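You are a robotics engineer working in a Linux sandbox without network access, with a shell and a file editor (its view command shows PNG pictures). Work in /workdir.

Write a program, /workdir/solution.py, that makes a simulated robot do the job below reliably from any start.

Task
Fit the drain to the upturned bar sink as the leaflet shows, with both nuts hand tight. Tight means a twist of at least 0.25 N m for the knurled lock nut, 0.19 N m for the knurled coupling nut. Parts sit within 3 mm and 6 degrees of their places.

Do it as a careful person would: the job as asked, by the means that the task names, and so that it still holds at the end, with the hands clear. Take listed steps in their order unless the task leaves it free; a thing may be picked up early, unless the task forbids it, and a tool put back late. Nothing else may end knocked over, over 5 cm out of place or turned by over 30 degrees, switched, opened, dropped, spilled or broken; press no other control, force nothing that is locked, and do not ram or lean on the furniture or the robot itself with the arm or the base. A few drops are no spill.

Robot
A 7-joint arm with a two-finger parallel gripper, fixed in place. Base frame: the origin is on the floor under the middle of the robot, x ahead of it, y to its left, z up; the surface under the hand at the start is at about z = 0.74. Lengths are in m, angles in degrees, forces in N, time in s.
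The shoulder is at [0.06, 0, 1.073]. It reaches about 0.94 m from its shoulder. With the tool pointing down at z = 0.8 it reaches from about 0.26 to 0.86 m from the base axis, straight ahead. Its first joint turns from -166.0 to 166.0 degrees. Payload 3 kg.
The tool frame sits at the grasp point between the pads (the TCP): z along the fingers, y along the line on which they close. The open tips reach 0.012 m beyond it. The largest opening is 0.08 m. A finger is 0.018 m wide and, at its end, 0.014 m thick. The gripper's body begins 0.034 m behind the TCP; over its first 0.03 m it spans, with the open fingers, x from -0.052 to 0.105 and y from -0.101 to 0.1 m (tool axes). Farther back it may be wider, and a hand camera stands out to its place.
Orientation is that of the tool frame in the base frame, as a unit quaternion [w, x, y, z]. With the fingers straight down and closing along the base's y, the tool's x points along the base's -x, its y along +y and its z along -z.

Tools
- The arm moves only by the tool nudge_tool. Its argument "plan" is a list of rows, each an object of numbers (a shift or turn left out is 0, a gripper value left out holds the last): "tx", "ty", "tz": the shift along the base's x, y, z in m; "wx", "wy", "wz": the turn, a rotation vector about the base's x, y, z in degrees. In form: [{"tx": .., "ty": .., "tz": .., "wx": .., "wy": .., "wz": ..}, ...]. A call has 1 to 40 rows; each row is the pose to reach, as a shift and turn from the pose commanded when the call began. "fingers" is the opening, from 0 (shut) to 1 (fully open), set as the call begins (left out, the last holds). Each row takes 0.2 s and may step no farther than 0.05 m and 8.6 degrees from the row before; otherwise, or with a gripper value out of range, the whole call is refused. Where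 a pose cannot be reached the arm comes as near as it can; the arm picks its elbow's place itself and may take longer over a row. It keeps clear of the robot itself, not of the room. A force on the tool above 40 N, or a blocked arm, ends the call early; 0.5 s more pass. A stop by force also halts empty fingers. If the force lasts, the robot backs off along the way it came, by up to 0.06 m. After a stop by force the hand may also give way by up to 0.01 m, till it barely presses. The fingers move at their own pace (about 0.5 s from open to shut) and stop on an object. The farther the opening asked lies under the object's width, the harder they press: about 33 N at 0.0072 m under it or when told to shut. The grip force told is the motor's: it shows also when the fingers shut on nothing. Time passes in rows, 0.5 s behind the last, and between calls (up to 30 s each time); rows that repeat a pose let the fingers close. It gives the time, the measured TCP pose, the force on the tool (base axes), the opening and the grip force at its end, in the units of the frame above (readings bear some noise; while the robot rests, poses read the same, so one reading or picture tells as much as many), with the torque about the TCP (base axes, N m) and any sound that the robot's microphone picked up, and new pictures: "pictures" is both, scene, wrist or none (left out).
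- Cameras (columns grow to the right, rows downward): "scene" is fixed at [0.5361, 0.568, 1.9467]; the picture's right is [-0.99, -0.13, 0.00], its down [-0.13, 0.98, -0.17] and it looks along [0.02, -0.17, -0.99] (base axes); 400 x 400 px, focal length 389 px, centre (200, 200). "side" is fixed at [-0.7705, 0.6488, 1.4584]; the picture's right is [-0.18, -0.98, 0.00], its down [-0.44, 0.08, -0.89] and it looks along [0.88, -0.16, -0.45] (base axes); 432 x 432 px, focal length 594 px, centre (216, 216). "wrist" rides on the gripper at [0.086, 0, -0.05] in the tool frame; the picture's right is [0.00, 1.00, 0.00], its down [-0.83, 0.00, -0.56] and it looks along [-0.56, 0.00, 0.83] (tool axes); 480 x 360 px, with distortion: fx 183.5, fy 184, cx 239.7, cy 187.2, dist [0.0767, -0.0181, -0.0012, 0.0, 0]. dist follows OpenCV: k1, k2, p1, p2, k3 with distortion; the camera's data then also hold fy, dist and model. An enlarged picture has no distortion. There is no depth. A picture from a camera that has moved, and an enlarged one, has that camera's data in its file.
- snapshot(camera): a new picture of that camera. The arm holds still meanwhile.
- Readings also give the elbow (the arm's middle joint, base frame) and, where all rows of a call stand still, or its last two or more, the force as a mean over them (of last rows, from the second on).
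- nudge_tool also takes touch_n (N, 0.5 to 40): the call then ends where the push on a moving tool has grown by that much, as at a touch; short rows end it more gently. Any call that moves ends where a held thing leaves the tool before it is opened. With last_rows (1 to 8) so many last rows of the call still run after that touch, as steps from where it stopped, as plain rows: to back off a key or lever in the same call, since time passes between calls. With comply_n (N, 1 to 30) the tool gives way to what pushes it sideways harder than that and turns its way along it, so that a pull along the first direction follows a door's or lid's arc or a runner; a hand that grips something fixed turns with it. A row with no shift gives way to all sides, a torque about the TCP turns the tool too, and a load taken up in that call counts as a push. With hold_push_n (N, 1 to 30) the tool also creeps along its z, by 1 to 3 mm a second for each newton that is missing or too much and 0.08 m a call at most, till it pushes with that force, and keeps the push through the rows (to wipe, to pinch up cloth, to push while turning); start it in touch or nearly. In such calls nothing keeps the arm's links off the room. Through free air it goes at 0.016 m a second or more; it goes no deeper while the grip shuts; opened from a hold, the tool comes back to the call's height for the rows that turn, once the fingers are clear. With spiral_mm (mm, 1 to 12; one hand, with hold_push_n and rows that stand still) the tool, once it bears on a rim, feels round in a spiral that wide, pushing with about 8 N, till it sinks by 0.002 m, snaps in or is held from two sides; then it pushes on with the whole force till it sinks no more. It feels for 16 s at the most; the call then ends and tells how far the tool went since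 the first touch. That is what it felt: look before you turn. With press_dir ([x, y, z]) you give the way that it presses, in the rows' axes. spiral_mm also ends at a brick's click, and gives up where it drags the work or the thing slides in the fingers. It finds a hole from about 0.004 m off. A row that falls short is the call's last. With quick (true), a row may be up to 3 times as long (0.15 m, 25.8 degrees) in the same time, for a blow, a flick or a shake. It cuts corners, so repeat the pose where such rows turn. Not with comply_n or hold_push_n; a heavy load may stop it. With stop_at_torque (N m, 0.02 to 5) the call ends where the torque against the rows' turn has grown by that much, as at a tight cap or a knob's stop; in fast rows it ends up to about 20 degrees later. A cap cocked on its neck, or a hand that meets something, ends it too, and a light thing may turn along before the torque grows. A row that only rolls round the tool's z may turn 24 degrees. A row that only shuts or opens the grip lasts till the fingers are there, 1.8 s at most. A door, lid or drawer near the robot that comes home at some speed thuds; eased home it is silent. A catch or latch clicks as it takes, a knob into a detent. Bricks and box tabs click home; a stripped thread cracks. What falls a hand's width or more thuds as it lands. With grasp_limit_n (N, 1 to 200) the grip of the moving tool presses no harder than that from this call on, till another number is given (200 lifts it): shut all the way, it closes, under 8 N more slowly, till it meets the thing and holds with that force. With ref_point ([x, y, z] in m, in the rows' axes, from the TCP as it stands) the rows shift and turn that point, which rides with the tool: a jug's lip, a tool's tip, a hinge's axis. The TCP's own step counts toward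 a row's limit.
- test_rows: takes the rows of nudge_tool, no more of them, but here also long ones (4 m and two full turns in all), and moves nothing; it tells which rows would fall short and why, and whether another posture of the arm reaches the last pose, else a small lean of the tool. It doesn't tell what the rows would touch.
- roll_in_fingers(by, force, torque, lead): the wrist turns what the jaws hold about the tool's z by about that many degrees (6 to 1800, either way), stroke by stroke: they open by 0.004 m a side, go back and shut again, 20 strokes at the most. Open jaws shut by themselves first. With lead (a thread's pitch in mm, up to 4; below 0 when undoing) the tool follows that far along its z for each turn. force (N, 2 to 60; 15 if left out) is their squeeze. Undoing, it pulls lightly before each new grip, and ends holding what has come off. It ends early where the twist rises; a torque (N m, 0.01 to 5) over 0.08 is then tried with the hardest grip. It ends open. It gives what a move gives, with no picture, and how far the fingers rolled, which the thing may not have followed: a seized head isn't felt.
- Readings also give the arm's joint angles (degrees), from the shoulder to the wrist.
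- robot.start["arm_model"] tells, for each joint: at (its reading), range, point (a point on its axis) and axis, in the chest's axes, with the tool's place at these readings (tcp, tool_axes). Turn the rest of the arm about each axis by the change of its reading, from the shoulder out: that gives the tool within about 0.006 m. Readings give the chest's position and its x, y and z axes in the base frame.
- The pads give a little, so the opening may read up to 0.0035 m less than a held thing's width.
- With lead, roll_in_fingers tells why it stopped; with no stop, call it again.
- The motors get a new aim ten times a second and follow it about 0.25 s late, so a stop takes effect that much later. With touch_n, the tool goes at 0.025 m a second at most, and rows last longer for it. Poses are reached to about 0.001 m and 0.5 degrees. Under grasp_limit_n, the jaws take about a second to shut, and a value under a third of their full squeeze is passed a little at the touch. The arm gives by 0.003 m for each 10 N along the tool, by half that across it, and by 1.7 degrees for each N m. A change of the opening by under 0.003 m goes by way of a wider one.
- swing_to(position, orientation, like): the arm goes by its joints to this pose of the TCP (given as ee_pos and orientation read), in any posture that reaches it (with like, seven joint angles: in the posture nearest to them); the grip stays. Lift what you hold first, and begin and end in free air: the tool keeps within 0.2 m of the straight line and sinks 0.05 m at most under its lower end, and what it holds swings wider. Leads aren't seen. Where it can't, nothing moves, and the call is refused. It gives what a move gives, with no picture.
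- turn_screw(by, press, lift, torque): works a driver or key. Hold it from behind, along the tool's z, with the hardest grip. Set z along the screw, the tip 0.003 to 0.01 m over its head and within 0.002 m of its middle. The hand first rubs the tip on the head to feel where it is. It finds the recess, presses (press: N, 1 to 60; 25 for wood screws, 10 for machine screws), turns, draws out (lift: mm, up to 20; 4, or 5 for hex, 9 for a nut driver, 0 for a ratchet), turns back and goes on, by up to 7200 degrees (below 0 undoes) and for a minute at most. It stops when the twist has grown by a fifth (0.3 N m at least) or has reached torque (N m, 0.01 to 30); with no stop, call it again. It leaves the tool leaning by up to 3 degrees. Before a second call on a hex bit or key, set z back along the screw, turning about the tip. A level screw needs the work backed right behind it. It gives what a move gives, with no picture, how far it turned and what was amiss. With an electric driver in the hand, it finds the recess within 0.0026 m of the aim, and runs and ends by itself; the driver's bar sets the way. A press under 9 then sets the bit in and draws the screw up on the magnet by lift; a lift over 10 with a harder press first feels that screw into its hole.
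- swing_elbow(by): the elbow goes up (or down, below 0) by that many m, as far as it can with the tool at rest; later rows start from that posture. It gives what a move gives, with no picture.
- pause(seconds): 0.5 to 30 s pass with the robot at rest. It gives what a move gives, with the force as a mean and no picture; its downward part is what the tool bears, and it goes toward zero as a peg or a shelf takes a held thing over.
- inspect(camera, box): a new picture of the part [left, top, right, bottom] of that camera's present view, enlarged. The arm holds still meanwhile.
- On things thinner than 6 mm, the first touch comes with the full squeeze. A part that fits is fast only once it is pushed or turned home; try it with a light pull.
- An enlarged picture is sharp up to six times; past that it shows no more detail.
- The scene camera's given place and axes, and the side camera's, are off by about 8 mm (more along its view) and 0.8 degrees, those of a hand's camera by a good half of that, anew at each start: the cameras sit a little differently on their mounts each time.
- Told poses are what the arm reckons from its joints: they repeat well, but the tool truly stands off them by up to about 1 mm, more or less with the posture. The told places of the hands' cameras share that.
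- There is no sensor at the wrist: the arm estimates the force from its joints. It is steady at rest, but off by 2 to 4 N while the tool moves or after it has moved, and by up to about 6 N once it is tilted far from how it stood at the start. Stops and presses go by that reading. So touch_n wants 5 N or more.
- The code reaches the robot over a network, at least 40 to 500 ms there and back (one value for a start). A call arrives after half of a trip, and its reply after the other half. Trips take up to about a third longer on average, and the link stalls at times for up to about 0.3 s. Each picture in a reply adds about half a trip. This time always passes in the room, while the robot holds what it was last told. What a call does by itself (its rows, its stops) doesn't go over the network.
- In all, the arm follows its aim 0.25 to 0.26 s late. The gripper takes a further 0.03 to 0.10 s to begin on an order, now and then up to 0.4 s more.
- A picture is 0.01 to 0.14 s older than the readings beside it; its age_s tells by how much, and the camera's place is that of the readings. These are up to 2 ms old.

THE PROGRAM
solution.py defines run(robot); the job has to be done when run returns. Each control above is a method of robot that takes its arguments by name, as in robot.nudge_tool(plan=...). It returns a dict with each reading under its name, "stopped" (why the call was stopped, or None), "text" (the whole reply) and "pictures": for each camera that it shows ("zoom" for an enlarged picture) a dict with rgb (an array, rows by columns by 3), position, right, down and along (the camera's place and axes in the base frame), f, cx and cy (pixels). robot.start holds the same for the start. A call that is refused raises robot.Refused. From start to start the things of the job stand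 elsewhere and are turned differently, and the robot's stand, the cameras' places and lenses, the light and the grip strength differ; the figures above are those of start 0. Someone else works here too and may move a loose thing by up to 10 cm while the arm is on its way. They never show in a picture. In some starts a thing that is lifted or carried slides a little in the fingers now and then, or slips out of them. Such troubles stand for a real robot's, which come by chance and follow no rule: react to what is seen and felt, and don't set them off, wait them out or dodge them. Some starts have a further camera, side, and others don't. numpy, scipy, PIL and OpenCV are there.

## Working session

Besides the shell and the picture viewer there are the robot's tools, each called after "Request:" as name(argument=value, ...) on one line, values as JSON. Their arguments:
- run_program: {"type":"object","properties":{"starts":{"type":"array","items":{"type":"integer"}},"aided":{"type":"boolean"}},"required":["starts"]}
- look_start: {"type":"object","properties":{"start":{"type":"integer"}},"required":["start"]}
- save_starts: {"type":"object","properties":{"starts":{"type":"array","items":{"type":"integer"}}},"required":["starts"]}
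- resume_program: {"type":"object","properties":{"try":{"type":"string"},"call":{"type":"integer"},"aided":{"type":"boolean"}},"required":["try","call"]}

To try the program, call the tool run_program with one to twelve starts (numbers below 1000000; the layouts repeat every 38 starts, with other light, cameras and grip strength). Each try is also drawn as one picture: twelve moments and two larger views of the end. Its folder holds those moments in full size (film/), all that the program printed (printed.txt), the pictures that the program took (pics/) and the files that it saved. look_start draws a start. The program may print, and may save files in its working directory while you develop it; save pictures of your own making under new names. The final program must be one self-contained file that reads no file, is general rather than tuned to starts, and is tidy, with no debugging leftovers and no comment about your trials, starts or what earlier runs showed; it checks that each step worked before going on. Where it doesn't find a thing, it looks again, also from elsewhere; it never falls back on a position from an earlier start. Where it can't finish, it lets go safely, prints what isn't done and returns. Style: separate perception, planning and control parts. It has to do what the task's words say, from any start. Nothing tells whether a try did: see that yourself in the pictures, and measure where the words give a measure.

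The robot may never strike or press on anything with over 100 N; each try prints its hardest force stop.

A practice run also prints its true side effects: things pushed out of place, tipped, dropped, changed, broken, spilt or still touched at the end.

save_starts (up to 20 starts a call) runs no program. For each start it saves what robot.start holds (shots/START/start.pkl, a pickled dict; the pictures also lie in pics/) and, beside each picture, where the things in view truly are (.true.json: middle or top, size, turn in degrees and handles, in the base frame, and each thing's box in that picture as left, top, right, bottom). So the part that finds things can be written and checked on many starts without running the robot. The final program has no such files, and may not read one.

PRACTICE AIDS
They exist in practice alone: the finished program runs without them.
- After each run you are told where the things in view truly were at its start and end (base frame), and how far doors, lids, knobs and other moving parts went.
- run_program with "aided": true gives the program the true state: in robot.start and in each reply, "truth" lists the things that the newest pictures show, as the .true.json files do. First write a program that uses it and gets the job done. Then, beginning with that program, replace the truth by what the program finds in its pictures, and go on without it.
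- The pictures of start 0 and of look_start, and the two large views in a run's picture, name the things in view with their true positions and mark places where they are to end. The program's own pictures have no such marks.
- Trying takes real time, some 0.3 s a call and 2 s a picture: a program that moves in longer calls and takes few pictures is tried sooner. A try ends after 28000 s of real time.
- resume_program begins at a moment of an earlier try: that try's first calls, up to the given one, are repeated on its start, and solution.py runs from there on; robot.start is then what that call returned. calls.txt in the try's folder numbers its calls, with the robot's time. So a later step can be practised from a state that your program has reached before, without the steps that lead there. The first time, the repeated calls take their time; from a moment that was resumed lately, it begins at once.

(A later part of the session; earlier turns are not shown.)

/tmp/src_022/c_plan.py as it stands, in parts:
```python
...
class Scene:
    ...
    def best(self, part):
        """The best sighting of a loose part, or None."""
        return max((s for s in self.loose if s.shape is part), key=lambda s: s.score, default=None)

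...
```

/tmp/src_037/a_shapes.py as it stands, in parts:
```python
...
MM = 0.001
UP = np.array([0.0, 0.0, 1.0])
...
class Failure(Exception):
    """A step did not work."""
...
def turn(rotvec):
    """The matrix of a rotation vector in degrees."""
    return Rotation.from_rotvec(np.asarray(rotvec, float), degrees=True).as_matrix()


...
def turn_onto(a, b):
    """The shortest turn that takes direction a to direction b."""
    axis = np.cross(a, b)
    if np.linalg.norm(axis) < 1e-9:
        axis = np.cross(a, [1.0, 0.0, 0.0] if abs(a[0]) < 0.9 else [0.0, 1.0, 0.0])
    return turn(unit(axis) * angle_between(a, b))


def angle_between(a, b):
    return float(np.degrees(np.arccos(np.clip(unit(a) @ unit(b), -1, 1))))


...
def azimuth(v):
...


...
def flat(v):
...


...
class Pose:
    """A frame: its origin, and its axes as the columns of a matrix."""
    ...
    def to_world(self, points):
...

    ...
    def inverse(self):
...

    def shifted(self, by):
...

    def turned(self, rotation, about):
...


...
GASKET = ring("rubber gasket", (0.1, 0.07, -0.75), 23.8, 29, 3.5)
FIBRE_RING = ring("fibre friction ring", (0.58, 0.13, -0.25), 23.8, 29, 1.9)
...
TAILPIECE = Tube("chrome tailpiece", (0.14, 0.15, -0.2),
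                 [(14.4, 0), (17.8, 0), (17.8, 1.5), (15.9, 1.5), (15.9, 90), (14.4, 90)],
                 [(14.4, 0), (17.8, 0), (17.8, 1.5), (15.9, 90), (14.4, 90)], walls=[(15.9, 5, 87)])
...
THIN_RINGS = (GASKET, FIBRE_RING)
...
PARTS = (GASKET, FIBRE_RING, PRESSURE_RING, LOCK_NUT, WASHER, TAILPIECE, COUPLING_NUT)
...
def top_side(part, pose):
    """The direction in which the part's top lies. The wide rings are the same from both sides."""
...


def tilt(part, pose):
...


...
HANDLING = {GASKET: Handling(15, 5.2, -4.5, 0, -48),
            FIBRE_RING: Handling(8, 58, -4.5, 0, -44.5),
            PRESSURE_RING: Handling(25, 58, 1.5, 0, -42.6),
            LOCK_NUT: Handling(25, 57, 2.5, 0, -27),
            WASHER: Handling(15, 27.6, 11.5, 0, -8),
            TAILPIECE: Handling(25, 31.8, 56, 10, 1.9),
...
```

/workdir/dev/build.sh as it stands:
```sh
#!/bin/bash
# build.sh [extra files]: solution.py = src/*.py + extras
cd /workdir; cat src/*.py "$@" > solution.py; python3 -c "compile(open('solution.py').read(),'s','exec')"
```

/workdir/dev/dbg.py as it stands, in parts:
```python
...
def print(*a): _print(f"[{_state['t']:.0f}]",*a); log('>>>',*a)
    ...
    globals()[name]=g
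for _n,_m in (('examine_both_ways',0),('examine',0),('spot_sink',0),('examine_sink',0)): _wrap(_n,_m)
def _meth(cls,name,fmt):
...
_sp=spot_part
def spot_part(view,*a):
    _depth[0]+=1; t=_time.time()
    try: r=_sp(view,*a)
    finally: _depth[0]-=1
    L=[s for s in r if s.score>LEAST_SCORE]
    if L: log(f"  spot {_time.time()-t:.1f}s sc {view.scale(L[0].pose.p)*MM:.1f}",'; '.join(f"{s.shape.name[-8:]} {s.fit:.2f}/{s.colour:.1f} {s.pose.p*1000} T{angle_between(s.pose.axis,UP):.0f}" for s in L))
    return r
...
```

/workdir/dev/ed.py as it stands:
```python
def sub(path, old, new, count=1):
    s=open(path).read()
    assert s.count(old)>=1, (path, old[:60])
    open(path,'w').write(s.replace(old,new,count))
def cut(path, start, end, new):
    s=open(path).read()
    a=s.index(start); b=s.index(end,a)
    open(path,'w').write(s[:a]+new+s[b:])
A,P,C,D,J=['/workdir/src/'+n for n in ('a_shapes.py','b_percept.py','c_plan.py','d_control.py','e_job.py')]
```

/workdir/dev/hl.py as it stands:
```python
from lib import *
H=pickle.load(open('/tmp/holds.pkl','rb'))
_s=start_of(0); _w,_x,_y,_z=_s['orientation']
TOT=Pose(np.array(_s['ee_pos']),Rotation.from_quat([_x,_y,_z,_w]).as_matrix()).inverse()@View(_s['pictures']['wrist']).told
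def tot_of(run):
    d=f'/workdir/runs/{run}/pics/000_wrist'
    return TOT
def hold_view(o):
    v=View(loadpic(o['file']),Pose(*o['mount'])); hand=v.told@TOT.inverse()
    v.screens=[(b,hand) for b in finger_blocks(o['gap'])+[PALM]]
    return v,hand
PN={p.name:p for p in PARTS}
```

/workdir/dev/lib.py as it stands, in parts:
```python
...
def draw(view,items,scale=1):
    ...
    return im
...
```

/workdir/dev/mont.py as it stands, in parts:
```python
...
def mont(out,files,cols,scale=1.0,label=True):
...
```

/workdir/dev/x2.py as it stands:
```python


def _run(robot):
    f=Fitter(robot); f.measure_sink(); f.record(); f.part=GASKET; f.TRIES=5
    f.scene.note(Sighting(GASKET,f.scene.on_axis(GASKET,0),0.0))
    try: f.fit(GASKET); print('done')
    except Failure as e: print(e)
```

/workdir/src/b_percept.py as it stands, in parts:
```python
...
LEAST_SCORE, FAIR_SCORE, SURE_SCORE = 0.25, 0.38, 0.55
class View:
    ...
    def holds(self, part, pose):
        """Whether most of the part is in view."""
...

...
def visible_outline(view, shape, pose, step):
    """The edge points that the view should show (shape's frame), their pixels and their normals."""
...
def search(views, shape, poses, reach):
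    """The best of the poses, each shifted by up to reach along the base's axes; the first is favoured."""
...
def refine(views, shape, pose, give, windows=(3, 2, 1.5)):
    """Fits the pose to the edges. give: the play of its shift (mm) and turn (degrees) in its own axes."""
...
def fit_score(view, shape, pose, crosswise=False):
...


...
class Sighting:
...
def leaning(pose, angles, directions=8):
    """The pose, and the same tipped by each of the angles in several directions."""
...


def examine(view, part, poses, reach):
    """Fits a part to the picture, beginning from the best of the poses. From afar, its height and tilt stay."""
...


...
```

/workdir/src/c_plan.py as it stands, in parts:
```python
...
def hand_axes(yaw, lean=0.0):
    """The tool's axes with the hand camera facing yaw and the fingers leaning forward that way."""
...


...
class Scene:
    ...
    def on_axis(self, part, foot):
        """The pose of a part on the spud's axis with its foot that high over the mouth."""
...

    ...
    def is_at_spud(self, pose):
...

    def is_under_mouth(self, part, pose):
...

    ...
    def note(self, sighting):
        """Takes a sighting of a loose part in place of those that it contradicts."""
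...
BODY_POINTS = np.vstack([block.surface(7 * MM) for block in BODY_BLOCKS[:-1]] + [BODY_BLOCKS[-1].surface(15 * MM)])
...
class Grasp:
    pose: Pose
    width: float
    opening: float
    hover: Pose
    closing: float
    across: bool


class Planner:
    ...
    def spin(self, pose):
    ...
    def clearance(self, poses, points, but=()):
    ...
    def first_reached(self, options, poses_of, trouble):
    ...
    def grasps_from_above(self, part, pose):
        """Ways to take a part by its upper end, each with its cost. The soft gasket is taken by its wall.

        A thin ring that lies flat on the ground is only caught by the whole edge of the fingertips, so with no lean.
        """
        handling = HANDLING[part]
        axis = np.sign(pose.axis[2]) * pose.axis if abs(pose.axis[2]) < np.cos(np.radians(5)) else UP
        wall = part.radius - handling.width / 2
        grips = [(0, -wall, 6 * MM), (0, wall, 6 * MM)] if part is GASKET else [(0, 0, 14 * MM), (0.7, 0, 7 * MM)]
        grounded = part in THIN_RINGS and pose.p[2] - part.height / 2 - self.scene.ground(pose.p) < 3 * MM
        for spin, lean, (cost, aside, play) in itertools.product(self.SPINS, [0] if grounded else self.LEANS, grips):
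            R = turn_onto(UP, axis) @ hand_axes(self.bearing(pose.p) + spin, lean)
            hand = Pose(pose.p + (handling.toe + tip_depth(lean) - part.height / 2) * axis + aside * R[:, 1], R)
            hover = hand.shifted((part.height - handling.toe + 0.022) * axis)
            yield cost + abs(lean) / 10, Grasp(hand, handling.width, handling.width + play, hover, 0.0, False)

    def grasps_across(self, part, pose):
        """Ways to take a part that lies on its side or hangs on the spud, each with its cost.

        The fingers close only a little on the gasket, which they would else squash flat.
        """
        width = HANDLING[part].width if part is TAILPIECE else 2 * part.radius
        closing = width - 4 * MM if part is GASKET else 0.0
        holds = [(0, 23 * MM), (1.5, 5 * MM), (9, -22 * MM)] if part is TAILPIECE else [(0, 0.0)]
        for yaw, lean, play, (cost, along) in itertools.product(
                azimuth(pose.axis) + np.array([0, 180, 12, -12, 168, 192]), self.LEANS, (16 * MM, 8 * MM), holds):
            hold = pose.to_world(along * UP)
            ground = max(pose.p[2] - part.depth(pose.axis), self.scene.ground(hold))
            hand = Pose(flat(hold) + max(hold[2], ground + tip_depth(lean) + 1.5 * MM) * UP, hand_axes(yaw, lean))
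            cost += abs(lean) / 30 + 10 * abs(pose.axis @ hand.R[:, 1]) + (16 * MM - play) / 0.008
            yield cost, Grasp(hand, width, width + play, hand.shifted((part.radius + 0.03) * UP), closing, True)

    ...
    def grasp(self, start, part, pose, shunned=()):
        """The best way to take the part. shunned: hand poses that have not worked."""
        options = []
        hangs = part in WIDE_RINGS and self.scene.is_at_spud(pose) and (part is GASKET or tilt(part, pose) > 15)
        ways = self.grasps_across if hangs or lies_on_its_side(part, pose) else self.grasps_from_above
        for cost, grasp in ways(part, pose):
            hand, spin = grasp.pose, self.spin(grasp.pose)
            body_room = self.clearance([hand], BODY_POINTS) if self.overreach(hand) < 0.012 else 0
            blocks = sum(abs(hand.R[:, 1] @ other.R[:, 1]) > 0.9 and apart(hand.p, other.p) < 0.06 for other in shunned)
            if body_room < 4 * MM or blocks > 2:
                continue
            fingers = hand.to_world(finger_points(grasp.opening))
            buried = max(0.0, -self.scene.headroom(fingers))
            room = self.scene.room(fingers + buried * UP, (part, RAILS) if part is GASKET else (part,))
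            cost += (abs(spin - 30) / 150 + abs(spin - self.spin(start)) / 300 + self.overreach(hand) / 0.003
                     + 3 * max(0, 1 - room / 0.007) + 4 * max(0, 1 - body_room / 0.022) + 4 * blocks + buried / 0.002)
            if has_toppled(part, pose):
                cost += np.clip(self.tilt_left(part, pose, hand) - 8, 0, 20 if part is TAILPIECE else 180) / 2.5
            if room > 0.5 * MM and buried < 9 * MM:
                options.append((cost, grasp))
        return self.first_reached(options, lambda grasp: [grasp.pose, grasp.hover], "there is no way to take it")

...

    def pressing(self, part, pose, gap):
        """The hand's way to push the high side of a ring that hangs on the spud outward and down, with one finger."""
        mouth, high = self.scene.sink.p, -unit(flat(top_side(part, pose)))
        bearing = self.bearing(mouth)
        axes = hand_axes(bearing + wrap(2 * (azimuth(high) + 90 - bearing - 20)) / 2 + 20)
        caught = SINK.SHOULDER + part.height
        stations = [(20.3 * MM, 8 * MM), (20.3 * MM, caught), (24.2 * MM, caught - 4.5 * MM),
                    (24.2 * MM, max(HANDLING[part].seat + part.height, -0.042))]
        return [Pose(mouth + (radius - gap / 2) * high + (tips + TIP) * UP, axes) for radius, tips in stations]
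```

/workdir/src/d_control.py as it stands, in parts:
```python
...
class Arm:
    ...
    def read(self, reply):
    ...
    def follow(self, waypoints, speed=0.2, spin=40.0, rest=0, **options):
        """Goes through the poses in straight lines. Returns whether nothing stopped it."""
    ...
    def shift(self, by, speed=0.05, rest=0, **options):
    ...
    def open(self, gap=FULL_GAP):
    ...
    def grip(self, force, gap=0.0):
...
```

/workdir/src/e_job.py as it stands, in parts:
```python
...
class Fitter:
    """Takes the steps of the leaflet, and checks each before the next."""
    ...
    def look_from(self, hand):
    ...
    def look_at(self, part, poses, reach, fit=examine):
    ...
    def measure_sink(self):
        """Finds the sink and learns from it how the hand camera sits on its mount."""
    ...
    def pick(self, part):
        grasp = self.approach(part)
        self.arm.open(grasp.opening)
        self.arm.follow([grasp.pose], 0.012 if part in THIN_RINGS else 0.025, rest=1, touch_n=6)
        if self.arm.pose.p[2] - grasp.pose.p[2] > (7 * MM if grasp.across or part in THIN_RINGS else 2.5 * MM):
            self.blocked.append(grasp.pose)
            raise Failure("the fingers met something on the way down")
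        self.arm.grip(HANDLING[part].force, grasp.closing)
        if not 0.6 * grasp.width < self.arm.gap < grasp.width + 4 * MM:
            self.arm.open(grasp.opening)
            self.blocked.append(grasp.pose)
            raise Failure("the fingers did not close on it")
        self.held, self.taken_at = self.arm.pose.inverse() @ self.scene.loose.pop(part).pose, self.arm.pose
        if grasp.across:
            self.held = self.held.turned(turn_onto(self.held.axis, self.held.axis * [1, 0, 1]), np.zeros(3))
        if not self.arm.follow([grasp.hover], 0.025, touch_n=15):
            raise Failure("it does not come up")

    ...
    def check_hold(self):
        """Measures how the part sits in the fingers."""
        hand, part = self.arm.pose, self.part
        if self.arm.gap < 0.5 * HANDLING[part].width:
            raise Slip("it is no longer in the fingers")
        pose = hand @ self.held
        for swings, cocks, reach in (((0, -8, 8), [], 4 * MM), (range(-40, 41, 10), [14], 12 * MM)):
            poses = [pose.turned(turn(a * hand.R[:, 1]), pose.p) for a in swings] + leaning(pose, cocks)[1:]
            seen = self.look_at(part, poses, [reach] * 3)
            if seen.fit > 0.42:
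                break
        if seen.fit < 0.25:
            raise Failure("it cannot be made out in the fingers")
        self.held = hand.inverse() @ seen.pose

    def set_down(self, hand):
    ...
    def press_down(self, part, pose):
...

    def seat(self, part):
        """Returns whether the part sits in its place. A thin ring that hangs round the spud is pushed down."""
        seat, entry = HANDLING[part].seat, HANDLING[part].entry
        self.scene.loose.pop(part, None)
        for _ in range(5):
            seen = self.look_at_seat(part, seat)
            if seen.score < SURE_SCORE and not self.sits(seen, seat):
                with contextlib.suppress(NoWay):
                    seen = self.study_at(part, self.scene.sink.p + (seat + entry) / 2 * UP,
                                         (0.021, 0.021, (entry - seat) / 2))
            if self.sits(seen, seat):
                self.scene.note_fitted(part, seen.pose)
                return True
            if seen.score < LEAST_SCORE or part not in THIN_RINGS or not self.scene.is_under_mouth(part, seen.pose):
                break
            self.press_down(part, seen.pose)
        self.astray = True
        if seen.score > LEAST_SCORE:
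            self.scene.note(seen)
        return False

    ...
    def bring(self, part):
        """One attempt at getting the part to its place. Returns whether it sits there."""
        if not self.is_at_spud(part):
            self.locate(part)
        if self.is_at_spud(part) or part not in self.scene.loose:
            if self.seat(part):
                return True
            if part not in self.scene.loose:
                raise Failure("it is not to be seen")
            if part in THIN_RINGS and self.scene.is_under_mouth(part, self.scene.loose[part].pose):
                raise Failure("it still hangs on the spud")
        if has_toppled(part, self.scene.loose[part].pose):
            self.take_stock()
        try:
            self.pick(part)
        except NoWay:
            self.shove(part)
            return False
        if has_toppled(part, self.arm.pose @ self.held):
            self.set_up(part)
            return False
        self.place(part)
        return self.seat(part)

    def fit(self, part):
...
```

```bash
cd /workdir/dev; cat > t24.py <<'EOF'
# best-known fits by heavy multi-start
from hl import *
np.set_printoptions(precision=1)
from multiprocessing import Pool
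def one(o):
    v,hand=hold_view(o); part=PN[o['part']]; rng=np.random.default_rng(0)
    h=Pose(o['held'][0],turn_onto(-UP,o['held'][1])@np.diag([-1,1,-1.]))
    p0=hand@h; best=(fit_score(v,part,p0),p0); 
    for k in range(45 if part is GASKET else 12):
        b=p0 if k<25 else best[1]
        p=b.turned(turn(hand.R@(rng.normal(size=3)*[1.5,4,0])),b.p)
        if k%2 and k<25 and part is GASKET: p=Pose(hand.to_world([-1.2*MM,np.sign(h.p[1])*26.3*MM,h.p[2]+rng.uniform(-4,2)*MM]),p.R)
        p=search([v],part,[p],[2*MM]*3); p=refine([v],part,p,(4,4,4,8,8,0),(6,4,3,2,1.5)); f=fit_score(v,part,p)
        if f>best[0]: best=(f,p)
    h=hand.inverse()@best[1]; o['best']=(best[0],h.p,h.R); return o
with Pool(2) as P: H=P.map(one,H)
pickle.dump(H,open('/tmp/holds.pkl','wb'))
for o in H:
    f,p,R=o['best']; e=np.linalg.norm(p-o['held'][0])*1000; a=angle_between(R[:,2],o['held'][1])
    if e>1.6 or a>2: print(f"{o['run']} {o['n']} {o['part'][-10:]} was {o['fit']:.2f} {o['held'][0]*1000} {o['held'][1][:2]*57.3} now {f:.2f} {p*1000} {R[:2,2]*57.3}")
EOF
time python3 t24.py
```

```text
031_start6 577 ged washer was 0.66 [2.7 1.7 4.9] [21.7 -0.1] now 0.91 [ 2.9 -0.7  5.7] [22.1 -3.3]
031_start7 28 ber gasket was 0.57 [ -3.  -29.2  12.7] [-12.2   1.9] now 0.70 [ -0.2 -26.9  11.2] [-12.9   3.1]
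031_start7 30 ber gasket was 0.65 [ -2.7 -29.   12.6] [-12.2   2.8] now 0.72 [ -0.1 -26.8  11. ] [-13.    2.9]
032_start8 41 ction ring was 0.43 [ 4.2  1.5 10.1] [-0.6  1.1] now 0.76 [ 6.3 -0.4  7.7] [-0.9  4.9]
032_start8 43 ction ring was 0.44 [6.  0.6 8.6] [0.2 2.8] now 0.76 [ 6.3 -0.4  7.7] [-0.8  4.9]
033_start7 13 ber gasket was 0.48 [ -4.6 -29.8  11.7] [-1.7  1.2] now 0.67 [ -1.8 -26.9   9. ] [-4.   1.4]
033_start7 15 ber gasket was 0.60 [ -4.6 -29.   11.3] [-2.8  1.5] now 0.74 [ -2.4 -27.3   9.5] [-3.8  1.5]
034_start2 125 upling nut was 0.72 [ 1.3  0.7 10.3] [21.7 -0.2] now 0.77 [ 3.2 -0.4  8. ] [21.6 -0.1]
035_start12 32 ged washer was 0.85 [ 7.9  0.  14.6] [-28.5   0.1] now 0.82 [ 6.6 -0.5 16. ] [-29.2   0. ]
035_start4 27 ged washer was 0.83 [ 9.1  0.  15.3] [-29.    0.4] now 0.86 [ 7.2  0.  16.6] [-29.3   0.5]
035_start4 65 ged washer was 0.80 [ 9.5 -0.2 14.9] [-29.    0.4] now 0.86 [ 7.3 -0.3 16.7] [-29.2   0.5]
037_start39 16 ber gasket was 0.45 [  0.9 -24.7   5.7] [0.2 0.2] now 0.67 [ -1.5 -26.6   9.2] [-4.3  2.5]
037_start39 18 ber gasket was 0.50 [ -2.6 -25.4  11.9] [-7.2  1.4] now 0.70 [ -1.4 -26.6   9.2] [-4.3  2.5]
037_start39 20 ber gasket was 0.52 [ -2.8 -26.1  12.2] [-7.3  1.5] now 0.73 [ -1.4 -26.6   9.2] [-4.3  2.5]
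037_start39 93  tailpiece was 0.34 [11.8  0.3 36.9] [-34.2   0.2] now 0.38 [13.  -0.7 34.9] [-28.5   1.5]
037_start44 19 ber gasket was 0.52 [ -4.4 -28.4  13.8] [-0.3 -0. ] now 0.64 [ -0.8 -26.2  11. ] [-2.1  1.1]
037_start52 14 ber gasket was 0.56 [ -3.6 -27.9  11.3] [-2.3  0.7] now 0.64 [ -0.9 -26.2   8.8] [-3.8  0.8]
037_start52 16 ber gasket was 0.61 [ -2.2 -27.1  10.1] [-3.1  1.1] now 0.71 [ -1.  -26.2   8.8] [-3.8  0.8]
037_start54 14 ber gasket was 0.49 [ -4.5 -26.7   8.9] [-7.9  0.6] now 0.68 [ -2.  -26.5   8.5] [-6.2  2.4]
037_start54 16 ber gasket was 0.50 [ -5.3 -27.2   9.1] [-7.8  0.9] now 0.77 [ -2.  -26.5   8.6] [-6.2  2.4]
037_start57 13 ber gasket was 0.53 [ -4.7 -28.4  12.7] [-0.3  0.7] now 0.65 [ -1.4 -26.6  10.1] [-1.7  1.1]
037_start57 15 ber gasket was 0.55 [ -3.7 -27.5  11.9] [-0.8  0.9] now 0.70 [ -1.4 -26.6  10.1] [-1.8  1.1]
038_start81 14 ber gasket was 0.56 [ -5.2 -29.2  12. ] [-0.7  0.5] now 0.71 [ -1.4 -26.4   9.3] [-2.2  1. ]
038_start81 16 ber gasket was 0.59 [ -3.4 -27.7  10.9] [-1.2  1.2] now 0.76 [ -1.3 -26.4   9.3] [-2.1  0.9]
038_start85 13 ber gasket was 0.45 [ -4.1 -26.1   8.1] [-8.1  0.2] now 0.67 [ -1.6 -26.6   8.4] [-5.6  1.6]
038_start85 15 ber gasket was 0.44 [ -5.2 -27.4   9.4] [-7.7  0.3] now 0.71 [ -1.6 -26.5   8.5] [-5.7  1.6]
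038_start85 17 ber gasket was 0.44 [ -5.4 -27.3   9.3] [-7.6  0.3] now 0.72 [ -1.6 -26.5   8.5] [-5.6  1.6]
038_start86 20 ber gasket was 0.45 [ -8.2 -29.6  14.4] [-2.1  0.9] now 0.53 [ -2.  -26.5   9.9] [-4.4  1.8]
038_start86 22 ber gasket was 0.53 [ -6.4 -28.6  13.5] [-2.6  1.5] now 0.65 [ -2.  -26.5   9.9] [-4.5  1.6]
038_start87 13 ber gasket was 0.63 [ -3.5 -27.2  11.6] [-0.8  0.1] now 0.71 [ -1.2 -26.5  10.1] [-1.9  0.1]
038_start93 13 ber gasket was 0.56 [ -3.5 -28.9  11.4] [-1.6  1.7] now 0.65 [ -0.9 -26.7   9.6] [-2.8  2. ]
038_start94 22 ber gasket was 0.47 [ -7.  -28.8  12.4] [-3.2  0.4] now 0.63 [ -1.3 -26.1   7.7] [-6.3  0.9]
038_start94 24 ber gasket was 0.68 [ -4.2 -26.8   9.9] [-5.1  0.7] now 0.77 [ -1.3 -26.1   7.7] [-6.4  0.8]
038_start94 87 upling nut was 0.62 [-0.4  0.4  6.9] [-0.  -0.5] now 0.62 [-1.5 -0.4  7.9] [ 1.1 -0.9]
038_start97 13 ber gasket was 0.45 [ -0.6 -25.6   7.4] [-1.2 -0.8] now 0.68 [ -1.9 -26.7   9.1] [-3.1  1.1]
real	1m29.441s
user	2m51.611s
sys	0m3.178s
```

```bash
cd /workdir/dev; cat > t25.py <<'EOF'
from hl import *
import time
np.set_printoptions(precision=1)
from multiprocessing import Pool
G=(4,4,4,8,8,0)
def sw(pose,hand,angles): return [pose.turned(turn(a*hand.R[:,1]),pose.p) for a in angles]
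def old(v,part,pose,hand): return examine(v,part,sw(pose,hand,(0,-8,8)),[4*MM]*3)
def each(v,part,pose,hand): return max((examine(v,part,[p],[4*MM]*3) for p in sw(pose,hand,(0,-3,3,-6,6,-9,9))),key=lambda s:s.fit)
def climb(v,part,pose,hand,tip=3,n=4,r=2.4):
    best=old(v,part,pose,hand)
    for _ in range(4):
        s=max((examine(v,part,[p],[r*MM]*3) for p in leaning(best.pose,[tip],n)),key=lambda s:s.fit)
        gain=s.fit-best.fit
        if gain>0: best=s
        if gain<0.01: break
    return best
def wide(v,part,pose,hand):
    p=search([v],part,sw(pose,hand,(0,-4,4,-8,8)),[4*MM]*3)
    for w in ((12,9,6,4),(6,4,3,2),(3,2,1.5)): p=refine([v],part,p,G,w)
    return Sighting(part,p,fit_score(v,part,p))
def wide2(v,part,pose,hand):
    o=[]
    for q in sw(pose,hand,(0,-4,4,-8,8)):
        p=search([v],part,[q],[4*MM]*3)
        p=refine([v],part,p,G,(9,7,5,4,3,2,1.5)); o.append(Sighting(part,p,fit_score(v,part,p)))
    return max(o,key=lambda s:s.fit)
M=dict(old=old,each=each,climb=climb,wide=wide,wide2=wide2)
def one(a):
    i,k=a; o=H[i]; v,hand=hold_view(o); part=PN[o['part']]; rng=np.random.default_rng(i*10+k)
    t=hand@Pose(*o['best'][1:]); p=t.turned(turn(hand.R@(rng.uniform(-1,1,3)*[3,7,0])),t.p).shifted(hand.R@(rng.uniform(-1,1,3)*[2,0.7,3.5]*MM))
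    r={}
    for n,f in M.items():
        t0=time.time(); s=f(v,part,p,hand); r[n]=(np.linalg.norm(s.pose.p-t.p)*1000,time.time()-t0,s.fit-o['best'][0])
    return o['part'],r
jobs=[(i,0) for i,o in enumerate(H) if o['part']==GASKET.name or i%3==0]
with Pool(2) as P: R=P.map(one,jobs)
for p in PARTS:
    X=[r for n,r in R if n==p.name]
    print(p.name,len(X),'  '.join(f"{m}: {sum(r[m][0]>1.5 for r in X)}/{sum(r[m][0]>3 for r in X)} {np.mean([r[m][1] for r in X]):.1f}s" for m in M))
EOF
time python3 t25.py
```

```text
rubber gasket 56 old: 33/19 0.1s  each: 6/3 0.2s  climb: 1/1 0.2s  wide: 0/0 0.1s  wide2: 1/0 0.2s
fibre friction ring 14 old: 6/2 0.1s  each: 2/0 0.2s  climb: 0/0 0.3s  wide: 0/0 0.1s  wide2: 0/0 0.2s
pressure ring 12 old: 5/2 0.1s  each: 2/1 0.3s  climb: 2/2 0.4s  wide: 2/2 0.1s  wide2: 0/0 0.3s
knurled lock nut 6 old: 4/1 0.1s  each: 5/1 0.2s  climb: 1/0 0.3s  wide: 2/2 0.1s  wide2: 0/0 0.2s
flanged washer 21 old: 6/3 0.1s  each: 1/0 0.1s  climb: 0/0 0.2s  wide: 2/0 0.1s  wide2: 0/0 0.2s
chrome tailpiece 19 old: 12/4 0.1s  each: 5/1 0.2s  climb: 3/1 0.3s  wide: 3/1 0.1s  wide2: 2/0 0.2s
knurled coupling nut 6 old: 0/0 0.1s  each: 0/0 0.2s  climb: 0/0 0.2s  wide: 0/0 0.1s  wide2: 0/0 0.2s
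real	0m56.046s
user	1m47.829s
sys	0m3.065s
```

```bash
cd /workdir; cat > /tmp/e.py <<'EOF'
exec(open('/workdir/dev/ed.py').read())
sub(P,'''def spot_part(view''','''def examine_held(view, part, poses, reach):
    """The same for a part right before the camera, where an edge is soon taken for its neighbour: each pose is tried."""
    poses = [refine([view], part, search([view], part, [pose], reach), (4, 4, 4, 8, 8, 0), (9, 7, 5, 4, 3, 2, 1.5))
             for pose in poses]
    return max((Sighting(part, pose, fit_score(view, part, pose)) for pose in poses), key=lambda sighting: sighting.fit)


def spot_part(view''')
cut(J,'''        pose = hand @ self.held
        for swings, cocks''','''        if seen.fit < 0.25:
            raise Failure("it cannot be made out''','''        pose = hand @ self.held
        seen = Sighting(part, pose, 0.0)
        for swings, cocks, reach in ((range(-8, 9, 4), [], 4 * MM), (range(-42, 43, 7), [12], 12 * MM)):
            poses = [pose.turned(turn(a * hand.R[:, 1]), pose.p) for a in swings] + leaning(pose, cocks)[1:]
            seen = max(seen, self.look_at(part, poses, [reach] * 3, examine_held), key=lambda sighting: sighting.fit)
            if seen.fit > 0.52:
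                break
''')
sub('/workdir/dev/dbg.py',"('examine',0),","('examine',0),('examine_held',0),")
EOF
python3 /tmp/e.py; cd dev; cat > t26.py <<'EOF'
# the full two-stage hold check, from starts as far off as after a slide
from hl import *
import time
np.set_printoptions(precision=1)
from multiprocessing import Pool
def check(v,part,pose,hand):
    seen=Sighting(part,pose,0.0)
    for k,(swings, cocks, reach) in enumerate(((range(-8, 9, 4), [], 4 * MM), (range(-42, 43, 7), [12], 12 * MM))):
        poses = [pose.turned(turn(a * hand.R[:, 1]), pose.p) for a in swings] + leaning(pose, cocks)[1:]
        seen = max(seen, examine_held(v,part,poses,[reach]*3), key=lambda sighting: sighting.fit)
        if seen.fit > 0.52: break
    return seen,k
def one(a):
    i,k=a; o=H[i]; v,hand=hold_view(o); part=PN[o['part']]; rng=np.random.default_rng(i*10+k)
    t=hand@Pose(*o['best'][1:]); p=t.turned(turn(hand.R@(rng.uniform(-1,1,3)*[4,25,0])),t.p).shifted(hand.R@(rng.uniform(-1,1,3)*[6,0.7,7]*MM))
    t0=time.time(); s,k=check(v,part,p,hand); 
    return o['part'],np.linalg.norm(s.pose.p-t.p)*1000,time.time()-t0,s.fit,o['best'][0],k,o['run'],o['n']
with Pool(2) as P: R=P.map(one,[(i,0) for i,o in enumerate(H) if i%2==0])
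print(len(R),'time',np.percentile([r[2] for r in R],[50,90,100]))
for r in R:
    if r[1]>1.5: print(r[0],*[f"{x:.2f}" for x in r[1:5]],*r[5:])
EOF
time python3 t26.py
```

```text
145 time [1.3 2.  2.5]
chrome tailpiece 2.80 0.28 0.64 0.52 0 034_start2 97
knurled coupling nut 7.53 1.58 0.72 0.77 1 034_start2 125
flanged washer 1.74 0.24 0.53 0.74 0 035_start12 73
chrome tailpiece 1.54 1.63 0.56 0.65 1 035_start12 94
flanged washer 3.17 0.23 0.62 0.89 0 035_start4 17
chrome tailpiece 2.82 0.31 0.53 0.67 0 035_start4 124
fibre friction ring 4.63 1.92 0.42 0.75 1 037_start38 35
knurled lock nut 7.94 0.28 0.58 0.92 0 037_start39 59
chrome tailpiece 7.96 1.77 0.62 0.38 1 037_start39 93
chrome tailpiece 1.88 2.11 0.56 0.70 1 037_start44 83
chrome tailpiece 2.18 0.32 0.58 0.70 0 037_start53 95
flanged washer 14.32 1.28 0.67 0.74 1 038_start80 69
rubber gasket 2.66 0.26 0.60 0.76 0 038_start81 16
knurled coupling nut 11.93 1.63 0.74 0.61 1 038_start85 81
rubber gasket 4.54 1.74 0.57 0.65 1 038_start86 22
fibre friction ring 10.78 1.95 0.39 0.65 1 038_start99 20
real	1m19.708s
user	2m24.784s
sys	0m8.754s
```

```bash
cd /workdir/dev; cat > t27.py <<'EOF'
exec(open('t26.py').read().split('def one')[0])
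ims=[]
for run,n in (('038_start85',81),('038_start80',69),('034_start2',125),('037_start39',93)):
    i=[k for k,o in enumerate(H) if o['run']==run and o['n']==n][0]
    o=H[i]; v,hand=hold_view(o); part=PN[o['part']]; rng=np.random.default_rng(i*10)
    t=hand@Pose(*o['best'][1:]); p=t.turned(turn(hand.R@(rng.uniform(-1,1,3)*[4,25,0])),t.p).shifted(hand.R@(rng.uniform(-1,1,3)*[6,0.7,7]*MM))
    s,k=check(v,part,p,hand); h=hand.inverse()@s.pose
    print(o['best'][1]*1000,o['best'][2][:,2]*57.3,h.p*1000,h.axis*57.3,s.fit)
    ims+=[draw(v,[(part,t)]),draw(v,[(part,s.pose)])]
mont('/tmp/m.png',ims,4,0.8)
EOF
python3 t27.py
```

```text
[-0.7 -0.6  7. ] [  0.    0.2 -57.3] [-1.6  1.8 -4.7] [-23.6 -12.  -50.8] 0.7378400130171274
[-0.2 -0.1 15.1] [  0.1   0.2 -57.3] [-7.7 -0.5  2.9] [-50.7  -2.3 -26.6] 0.6703270659444119
[ 3.2 -0.4  8. ] [21.6 -0.1 53.1] [ 1.1  2.7 14.5] [30.4  1.8 48.5] 0.7238330919396663
[13.  -0.7 34.9] [-28.5   1.5 -49.7] [13.7 -0.4 42.8] [-22.1   0.1 -52.9] 0.622610491319975
```

View /tmp/m.png

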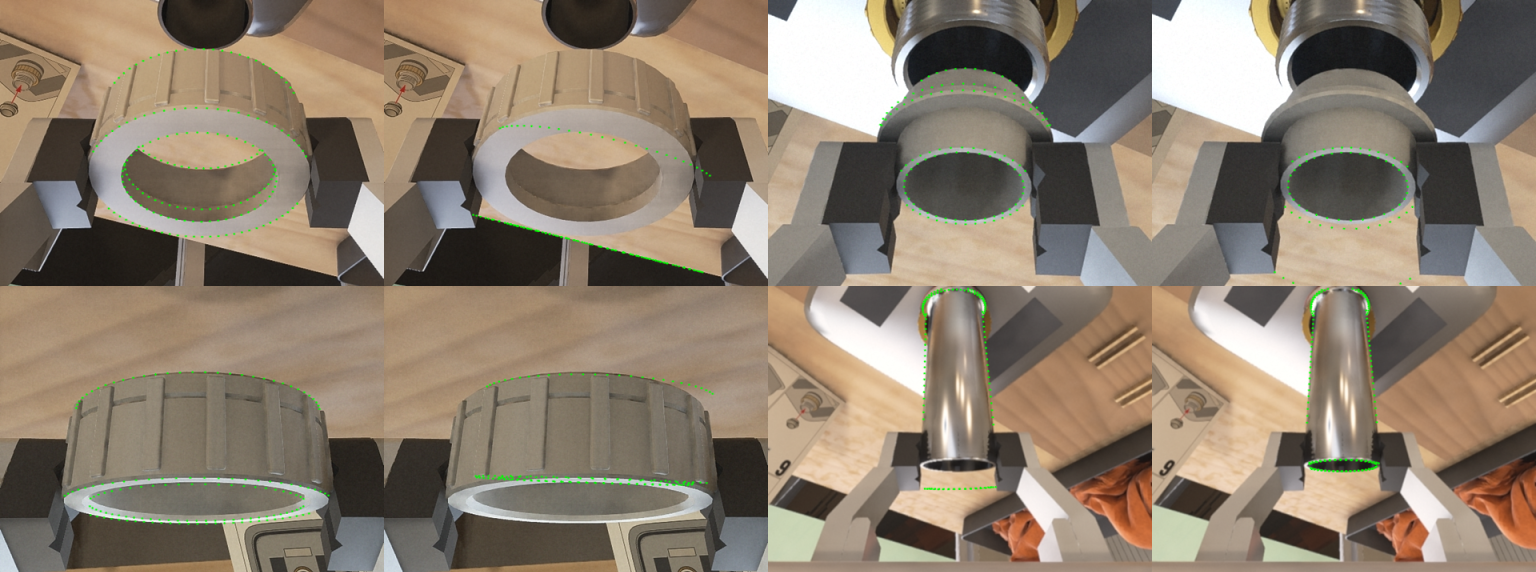

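```bash
cd /workdir/dev; cat > t26.py <<'EOF'
# the full hold check, from starts as far off as after a slide
from hl import *
import time
np.set_printoptions(precision=1)
from multiprocessing import Pool
def cands(v,part,poses,reach):
    poses=[refine([v], part, search([v], part, [pose], reach), (4, 4, 4, 8, 8, 0), (9, 7, 5, 4, 3, 2, 1.5)) for pose in poses]
    return [(p,fit_score(v,part,p),fit_score(v,part,p,True),len(visible_outline(v,part,p,1.5*MM)[0])) for p in poses]
MER=dict(fit=lambda c:c[1],mean=lambda c:c[1]+c[2],minn=lambda c:min(c[1],c[2]),mq=lambda c:(c[1]+c[2])*c[3]**.25,ms=lambda c:(c[1]+c[2])*c[3]**.5,mins=lambda c:min(c[1],c[2])*c[3]**.5)
def one(a):
    i,k=a; o=H[i]; v,hand=hold_view(o); part=PN[o['part']]; rng=np.random.default_rng(i*10+k)
    t=hand@Pose(*o['best'][1:]); pose=t.turned(turn(hand.R@(rng.uniform(-1,1,3)*[4,25,0])),t.p).shifted(hand.R@(rng.uniform(-1,1,3)*[6,0.7,7]*MM))
    sw=lambda pose,A:[pose.turned(turn(a * hand.R[:, 1]), pose.p) for a in A]
    C=cands(v,part,sw(pose,range(-8,9,4)),[4*MM]*3)+cands(v,part,sw(pose,range(-42,43,7))+leaning(pose,[12])[1:],[12*MM]*3)
    r={};memo={}
    for n,m in MER.items():
        b=max(C,key=m)
        if id(b) not in memo: memo[id(b)]=cands(v,part,sw(b[0],range(-8,9,4)),[4*MM]*3)
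        b=max([b]+memo[id(b)],key=m); r[n]=(np.linalg.norm(b[0].p-t.p)*1000,b[1],b[2])
    return o['part'],o['run'],o['n'],o['best'][0],r
with Pool(2) as P: R=P.map(one,[(i,0) for i,o in enumerate(H) if i%2==0])
for n in MER: print(n,sum(r[4][n][0]>1.5 for r in R),sum(r[4][n][0]>3 for r in R))
for r in R:
    if max(x[0] for x in r[4].values())>2: print(*r[:3],f"{r[3]:.2f}",' '.join(f"{n} {x[0]:.1f}({x[1]:.2f})" for n,x in r[4].items()))
EOF
time python3 t26.py
```

```text
fit 7 3
mean 6 2
minn 12 8
mq 5 1
ms 5 1
mins 11 7
flanged washer 031_start6 571 0.90 fit 0.2(0.88) mean 0.2(0.88) minn 14.0(0.34) mq 0.2(0.88) ms 0.2(0.88) mins 14.0(0.34)
chrome tailpiece 034_start2 97 0.52 fit 2.8(0.64) mean 2.8(0.64) minn 2.8(0.64) mq 2.8(0.64) ms 2.8(0.64) mins 2.8(0.64)
knurled coupling nut 034_start2 125 0.77 fit 1.6(0.77) mean 1.6(0.77) minn 20.7(0.35) mq 1.6(0.77) ms 1.6(0.77) mins 20.7(0.35)
flanged washer 035_start12 25 0.80 fit 0.1(0.80) mean 0.1(0.80) minn 12.4(0.34) mq 0.1(0.80) ms 0.1(0.80) mins 12.4(0.34)
flanged washer 035_start4 17 0.89 fit 0.5(0.85) mean 0.5(0.85) minn 3.5(0.38) mq 0.5(0.85) ms 0.5(0.85) mins 3.5(0.38)
flanged washer 036_start18 36 0.85 fit 0.1(0.84) mean 0.1(0.84) minn 11.9(0.35) mq 0.1(0.84) ms 0.1(0.84) mins 11.9(0.35)
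flanged washer 036_start4 17 0.82 fit 1.1(0.82) mean 1.1(0.82) minn 2.7(0.49) mq 1.1(0.82) ms 1.1(0.82) mins 2.7(0.49)
knurled lock nut 037_start39 59 0.92 fit 0.6(0.91) mean 0.6(0.91) minn 3.8(0.22) mq 0.6(0.91) ms 0.6(0.91) mins 3.8(0.22)
chrome tailpiece 037_start39 93 0.38 fit 7.9(0.62) mean 8.0(0.62) minn 8.0(0.62) mq 8.0(0.62) ms 8.0(0.62) mins 8.0(0.62)
chrome tailpiece 037_start39 97 0.59 fit 2.4(0.68) mean 2.4(0.68) minn 2.4(0.68) mq 2.4(0.68) ms 2.4(0.68) mins 2.4(0.68)
flanged washer 038_start80 69 0.74 fit 14.3(0.68) mean 14.3(0.68) minn 14.3(0.68) mq 0.1(0.74) ms 0.1(0.74) mins 0.1(0.74)
knurled coupling nut 038_start85 81 0.61 fit 13.2(0.74) mean 0.3(0.61) minn 0.3(0.61) mq 0.3(0.61) ms 0.3(0.61) mins 0.2(0.61)
real	2m40.300s
user	4m51.206s
sys	0m15.463s
```

```bash
cd /workdir; cat > /tmp/e.py <<'EOF'
exec(open('/workdir/dev/ed.py').read())
cut(P,'def examine_held(','def spot_part(view','''def examine_held(view, part, poses, reach):
    """The same for a part right before the camera, where an edge is soon taken for its neighbour.

    Each pose is tried, and the one that accounts for most of the picture's edges is taken.
    """
    def support(pose):
        length = len(visible_outline(view, part, pose, 1.5 * MM)[0])
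        return (fit_score(view, part, pose) + fit_score(view, part, pose, crosswise=True)) * length ** 0.35

    best = max((refine([view], part, search([view], part, [pose], reach), (4, 4, 4, 8, 8, 0), (9, 7, 5, 4, 3, 2, 1.5))
                for pose in poses), key=support)
    return Sighting(part, best, fit_score(view, part, best))


''')
cut(J,'''        pose = hand @ self.held
        seen = Sighting(part, pose, 0.0)''','''        if seen.fit < 0.25:
            raise Failure("it cannot be made out''','''        pose = hand @ self.held
        near, far = (range(-8, 9, 4), [], 4 * MM), (range(-42, 43, 7), [12], 12 * MM)
        for swings, cocks, reach in (near, far, near):
            poses = [pose.turned(turn(a * hand.R[:, 1]), pose.p) for a in swings] + leaning(pose, cocks)[1:]
            seen = self.look_at(part, poses, [reach] * 3, examine_held)
            pose = seen.pose
            if seen.fit > 0.56 and not cocks:
                break
''')
sub(J,"        self.held = hand.inverse() @ seen.pose\n","        self.held = hand.inverse() @ pose\n")
# gasket caught on the mouth: squeeze and level
sub(C,'''        """Ways to take a part that lies on its side or hangs on the spud, each with its cost.

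        The fingers close only a little on the gasket, which they would else squash flat.
        """
        width = HANDLING[part].width if part is TAILPIECE else 2 * part.radius
        closing = width - 4 * MM if part is GASKET else 0.0
''','''        """Ways to take a part that lies on its side or hangs on the spud, each with its cost."""
        width = HANDLING[part].width if part is TAILPIECE else 2 * part.radius
''')
sub(C,"hand.shifted((part.radius + 0.03) * UP), closing, True)","hand.shifted((part.radius + 0.03) * UP), True)")
sub(C,"hover, 0.0, False)","hover, False)")
sub(C,"    closing: float\n","")
sub(J,"self.arm.grip(HANDLING[part].force, grasp.closing)","self.arm.grip(HANDLING[part].force)")
sub(C,'''    def pressing(self''','''    def levelling(self, start, pose):
        """The hand's way to take the gasket across where it is caught on the spud's mouth, and to turn it level."""
        mouth, axis, options = self.scene.sink.p, top_side(GASKET, pose), []
        for yaw, lean in itertools.product(azimuth(axis) + np.array([0, 180]), self.LEANS):
            hand = Pose(pose.p, hand_axes(yaw, lean))
            hand = hand.shifted(-4 * MM * hand.axis)
            level = hand.turned(turn_onto(axis, UP), pose.p).shifted(mouth - 0.013 * UP - pose.p)
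            if self.clearance([hand, level], BODY_POINTS) > 3 * MM:
                cost = angle_between(hand.axis + level.axis, -UP) / 10 + abs(self.spin(hand) - self.spin(start)) / 150
                options.append((cost, [hand.shifted(0.05 * UP), hand, level]))
        return self.first_reached(options, list, "there is no way to get it off the spud's mouth")

    def pressing(self''')
sub(J,'''    def seat(self, part):''','''    def level_gasket(self, pose):
        """Squeezes the gasket oval, so that it gets past the spud's mouth, and turns it level."""
        over, hand, level = self.planner.levelling(self.arm.aim, pose)
        self.look_from(over)
        if self.arm.follow([hand], 0.025, touch_n=6):
            self.arm.grip(HANDLING[GASKET].force, 0.049)
            self.arm.follow([level], 0.012, spin=15, rest=1, touch_n=10)
            self.arm.open(0.07)
        self.arm.shift(0.03 * UP, touch_n=20)

    def seat(self, part):''')
sub(J,'''            if seen.score < LEAST_SCORE or part not in THIN_RINGS or not self.scene.is_under_mouth(part, seen.pose):
                break
            self.press_down(part, seen.pose)
''','''            if seen.score < LEAST_SCORE or not self.scene.is_at_spud(seen.pose):
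                break
            if part in THIN_RINGS and self.scene.is_under_mouth(part, seen.pose):
                self.press_down(part, seen.pose)
            elif part is GASKET:
                self.level_gasket(seen.pose)
            else:
                break
''')
sub(J,'''            if part in THIN_RINGS and self.scene.is_under_mouth(part, self.scene.loose[part].pose):
                raise''','''            if self.is_at_spud(part) and (part is GASKET or part is FIBRE_RING
                                          and self.scene.is_under_mouth(part, self.scene.loose[part].pose)):
                raise''')
sub(C,"self.scene.is_at_spud(pose) and (part is GASKET or tilt(part, pose) > 15)","self.scene.is_at_spud(pose) and tilt(part, pose) > 15")
open('/workdir/dev/x2.py','w').write('''

def _run(robot):
    f=Fitter(robot); f.measure_sink(); f.part=GASKET; f.TRIES=1
    f.scene.note(Sighting(GASKET,f.scene.on_axis(GASKET,0),0.0))
    try: f.fit(GASKET); print('done')
    except Failure as e: print(e)
''')
EOF
python3 /tmp/e.py; bash dev/build.sh dev/dbg.py dev/x2.py
```

```text
(no output)
```

Request:
resume_program(try="038_start86", call=68, aided=true)

```text
start 86: the program ran to its end; ended at 176 s after 40 calls; force stops 0; side effects: none; picture: runs/047_start86/film.png
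truly, at the start (base frame, m): rubber gasket middle [0.131, 0.513, 0.759], turned -45.0 degrees; fibre friction ring middle [0.067, 0.605, 0.758], turned -45.0 degrees; pressure ring middle [0.255, 0.719, 0.752], turned -50.0 degrees; flanged washer middle [0.527, 0.059, 0.758], turned 151.0 degrees; chrome tailpiece middle [0.547, 0.189, 0.794], turned 144.0 degrees; knurled lock nut middle [0.139, 0.658, 0.755], turned -19.0 degrees; knurled coupling nut middle [0.381, 0.136, 0.757], turned -100.0 degrees; bar sink middle [0.357, 0.385, 0.828], turned -45.0 degrees; drain job board middle [0.35, 0.378, 0.749], turned -45.0 degrees
truly, at the end (base frame, m): rubber gasket middle [0.358, 0.385, 0.861], turned -69.0 degrees; fibre friction ring middle [0.067, 0.605, 0.758], turned -45.0 degrees; pressure ring middle [0.255, 0.719, 0.752], turned -50.0 degrees; flanged washer middle [0.527, 0.059, 0.758], turned 151.0 degrees; chrome tailpiece middle [0.547, 0.189, 0.794], turned 144.0 degrees; knurled lock nut middle [0.139, 0.658, 0.755], turned -19.0 degrees; knurled coupling nut middle [0.381, 0.136, 0.757], turned -100.0 degrees; bar sink middle [0.357, 0.385, 0.828], turned -45.0 degrees; drain job board middle [0.35, 0.378, 0.749], turned -45.0 degrees; drain leaflet middle [0.724, 0.573, 0.873], turned -49.0 degrees
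[175] done
```

Request:
resume_program(try="038_start86", call=100, aided=true)

```text
start 86: the program ran to its end; ended at 253 s after 53 calls; force stops 0; side effects: none; picture: runs/048_start86/film.png
truly, at the start (base frame, m): rubber gasket middle [0.131, 0.513, 0.759], turned -45.0 degrees; fibre friction ring middle [0.067, 0.605, 0.758], turned -45.0 degrees; pressure ring middle [0.255, 0.719, 0.752], turned -50.0 degrees; flanged washer middle [0.527, 0.059, 0.758], turned 151.0 degrees; chrome tailpiece middle [0.547, 0.189, 0.794], turned 144.0 degrees; knurled lock nut middle [0.139, 0.658, 0.755], turned -19.0 degrees; knurled coupling nut middle [0.381, 0.136, 0.757], turned -100.0 degrees; bar sink middle [0.357, 0.385, 0.828], turned -45.0 degrees; drain job board middle [0.35, 0.378, 0.749], turned -45.0 degrees
truly, at the end (base frame, m): rubber gasket middle [0.357, 0.384, 0.861], turned -86.0 degrees; fibre friction ring middle [0.067, 0.605, 0.758], turned -45.0 degrees; pressure ring middle [0.255, 0.719, 0.752], turned -50.0 degrees; flanged washer middle [0.527, 0.059, 0.758], turned 151.0 degrees; chrome tailpiece middle [0.547, 0.19, 0.794], turned 144.0 degrees; knurled lock nut middle [0.139, 0.658, 0.755], turned -19.0 degrees; knurled coupling nut middle [0.381, 0.136, 0.757], turned -100.0 degrees; bar sink middle [0.357, 0.385, 0.828], turned -45.0 degrees; drain job board middle [0.35, 0.378, 0.749], turned -45.0 degrees; drain leaflet middle [0.724, 0.573, 0.873], turned -49.0 degrees
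[253] done
```

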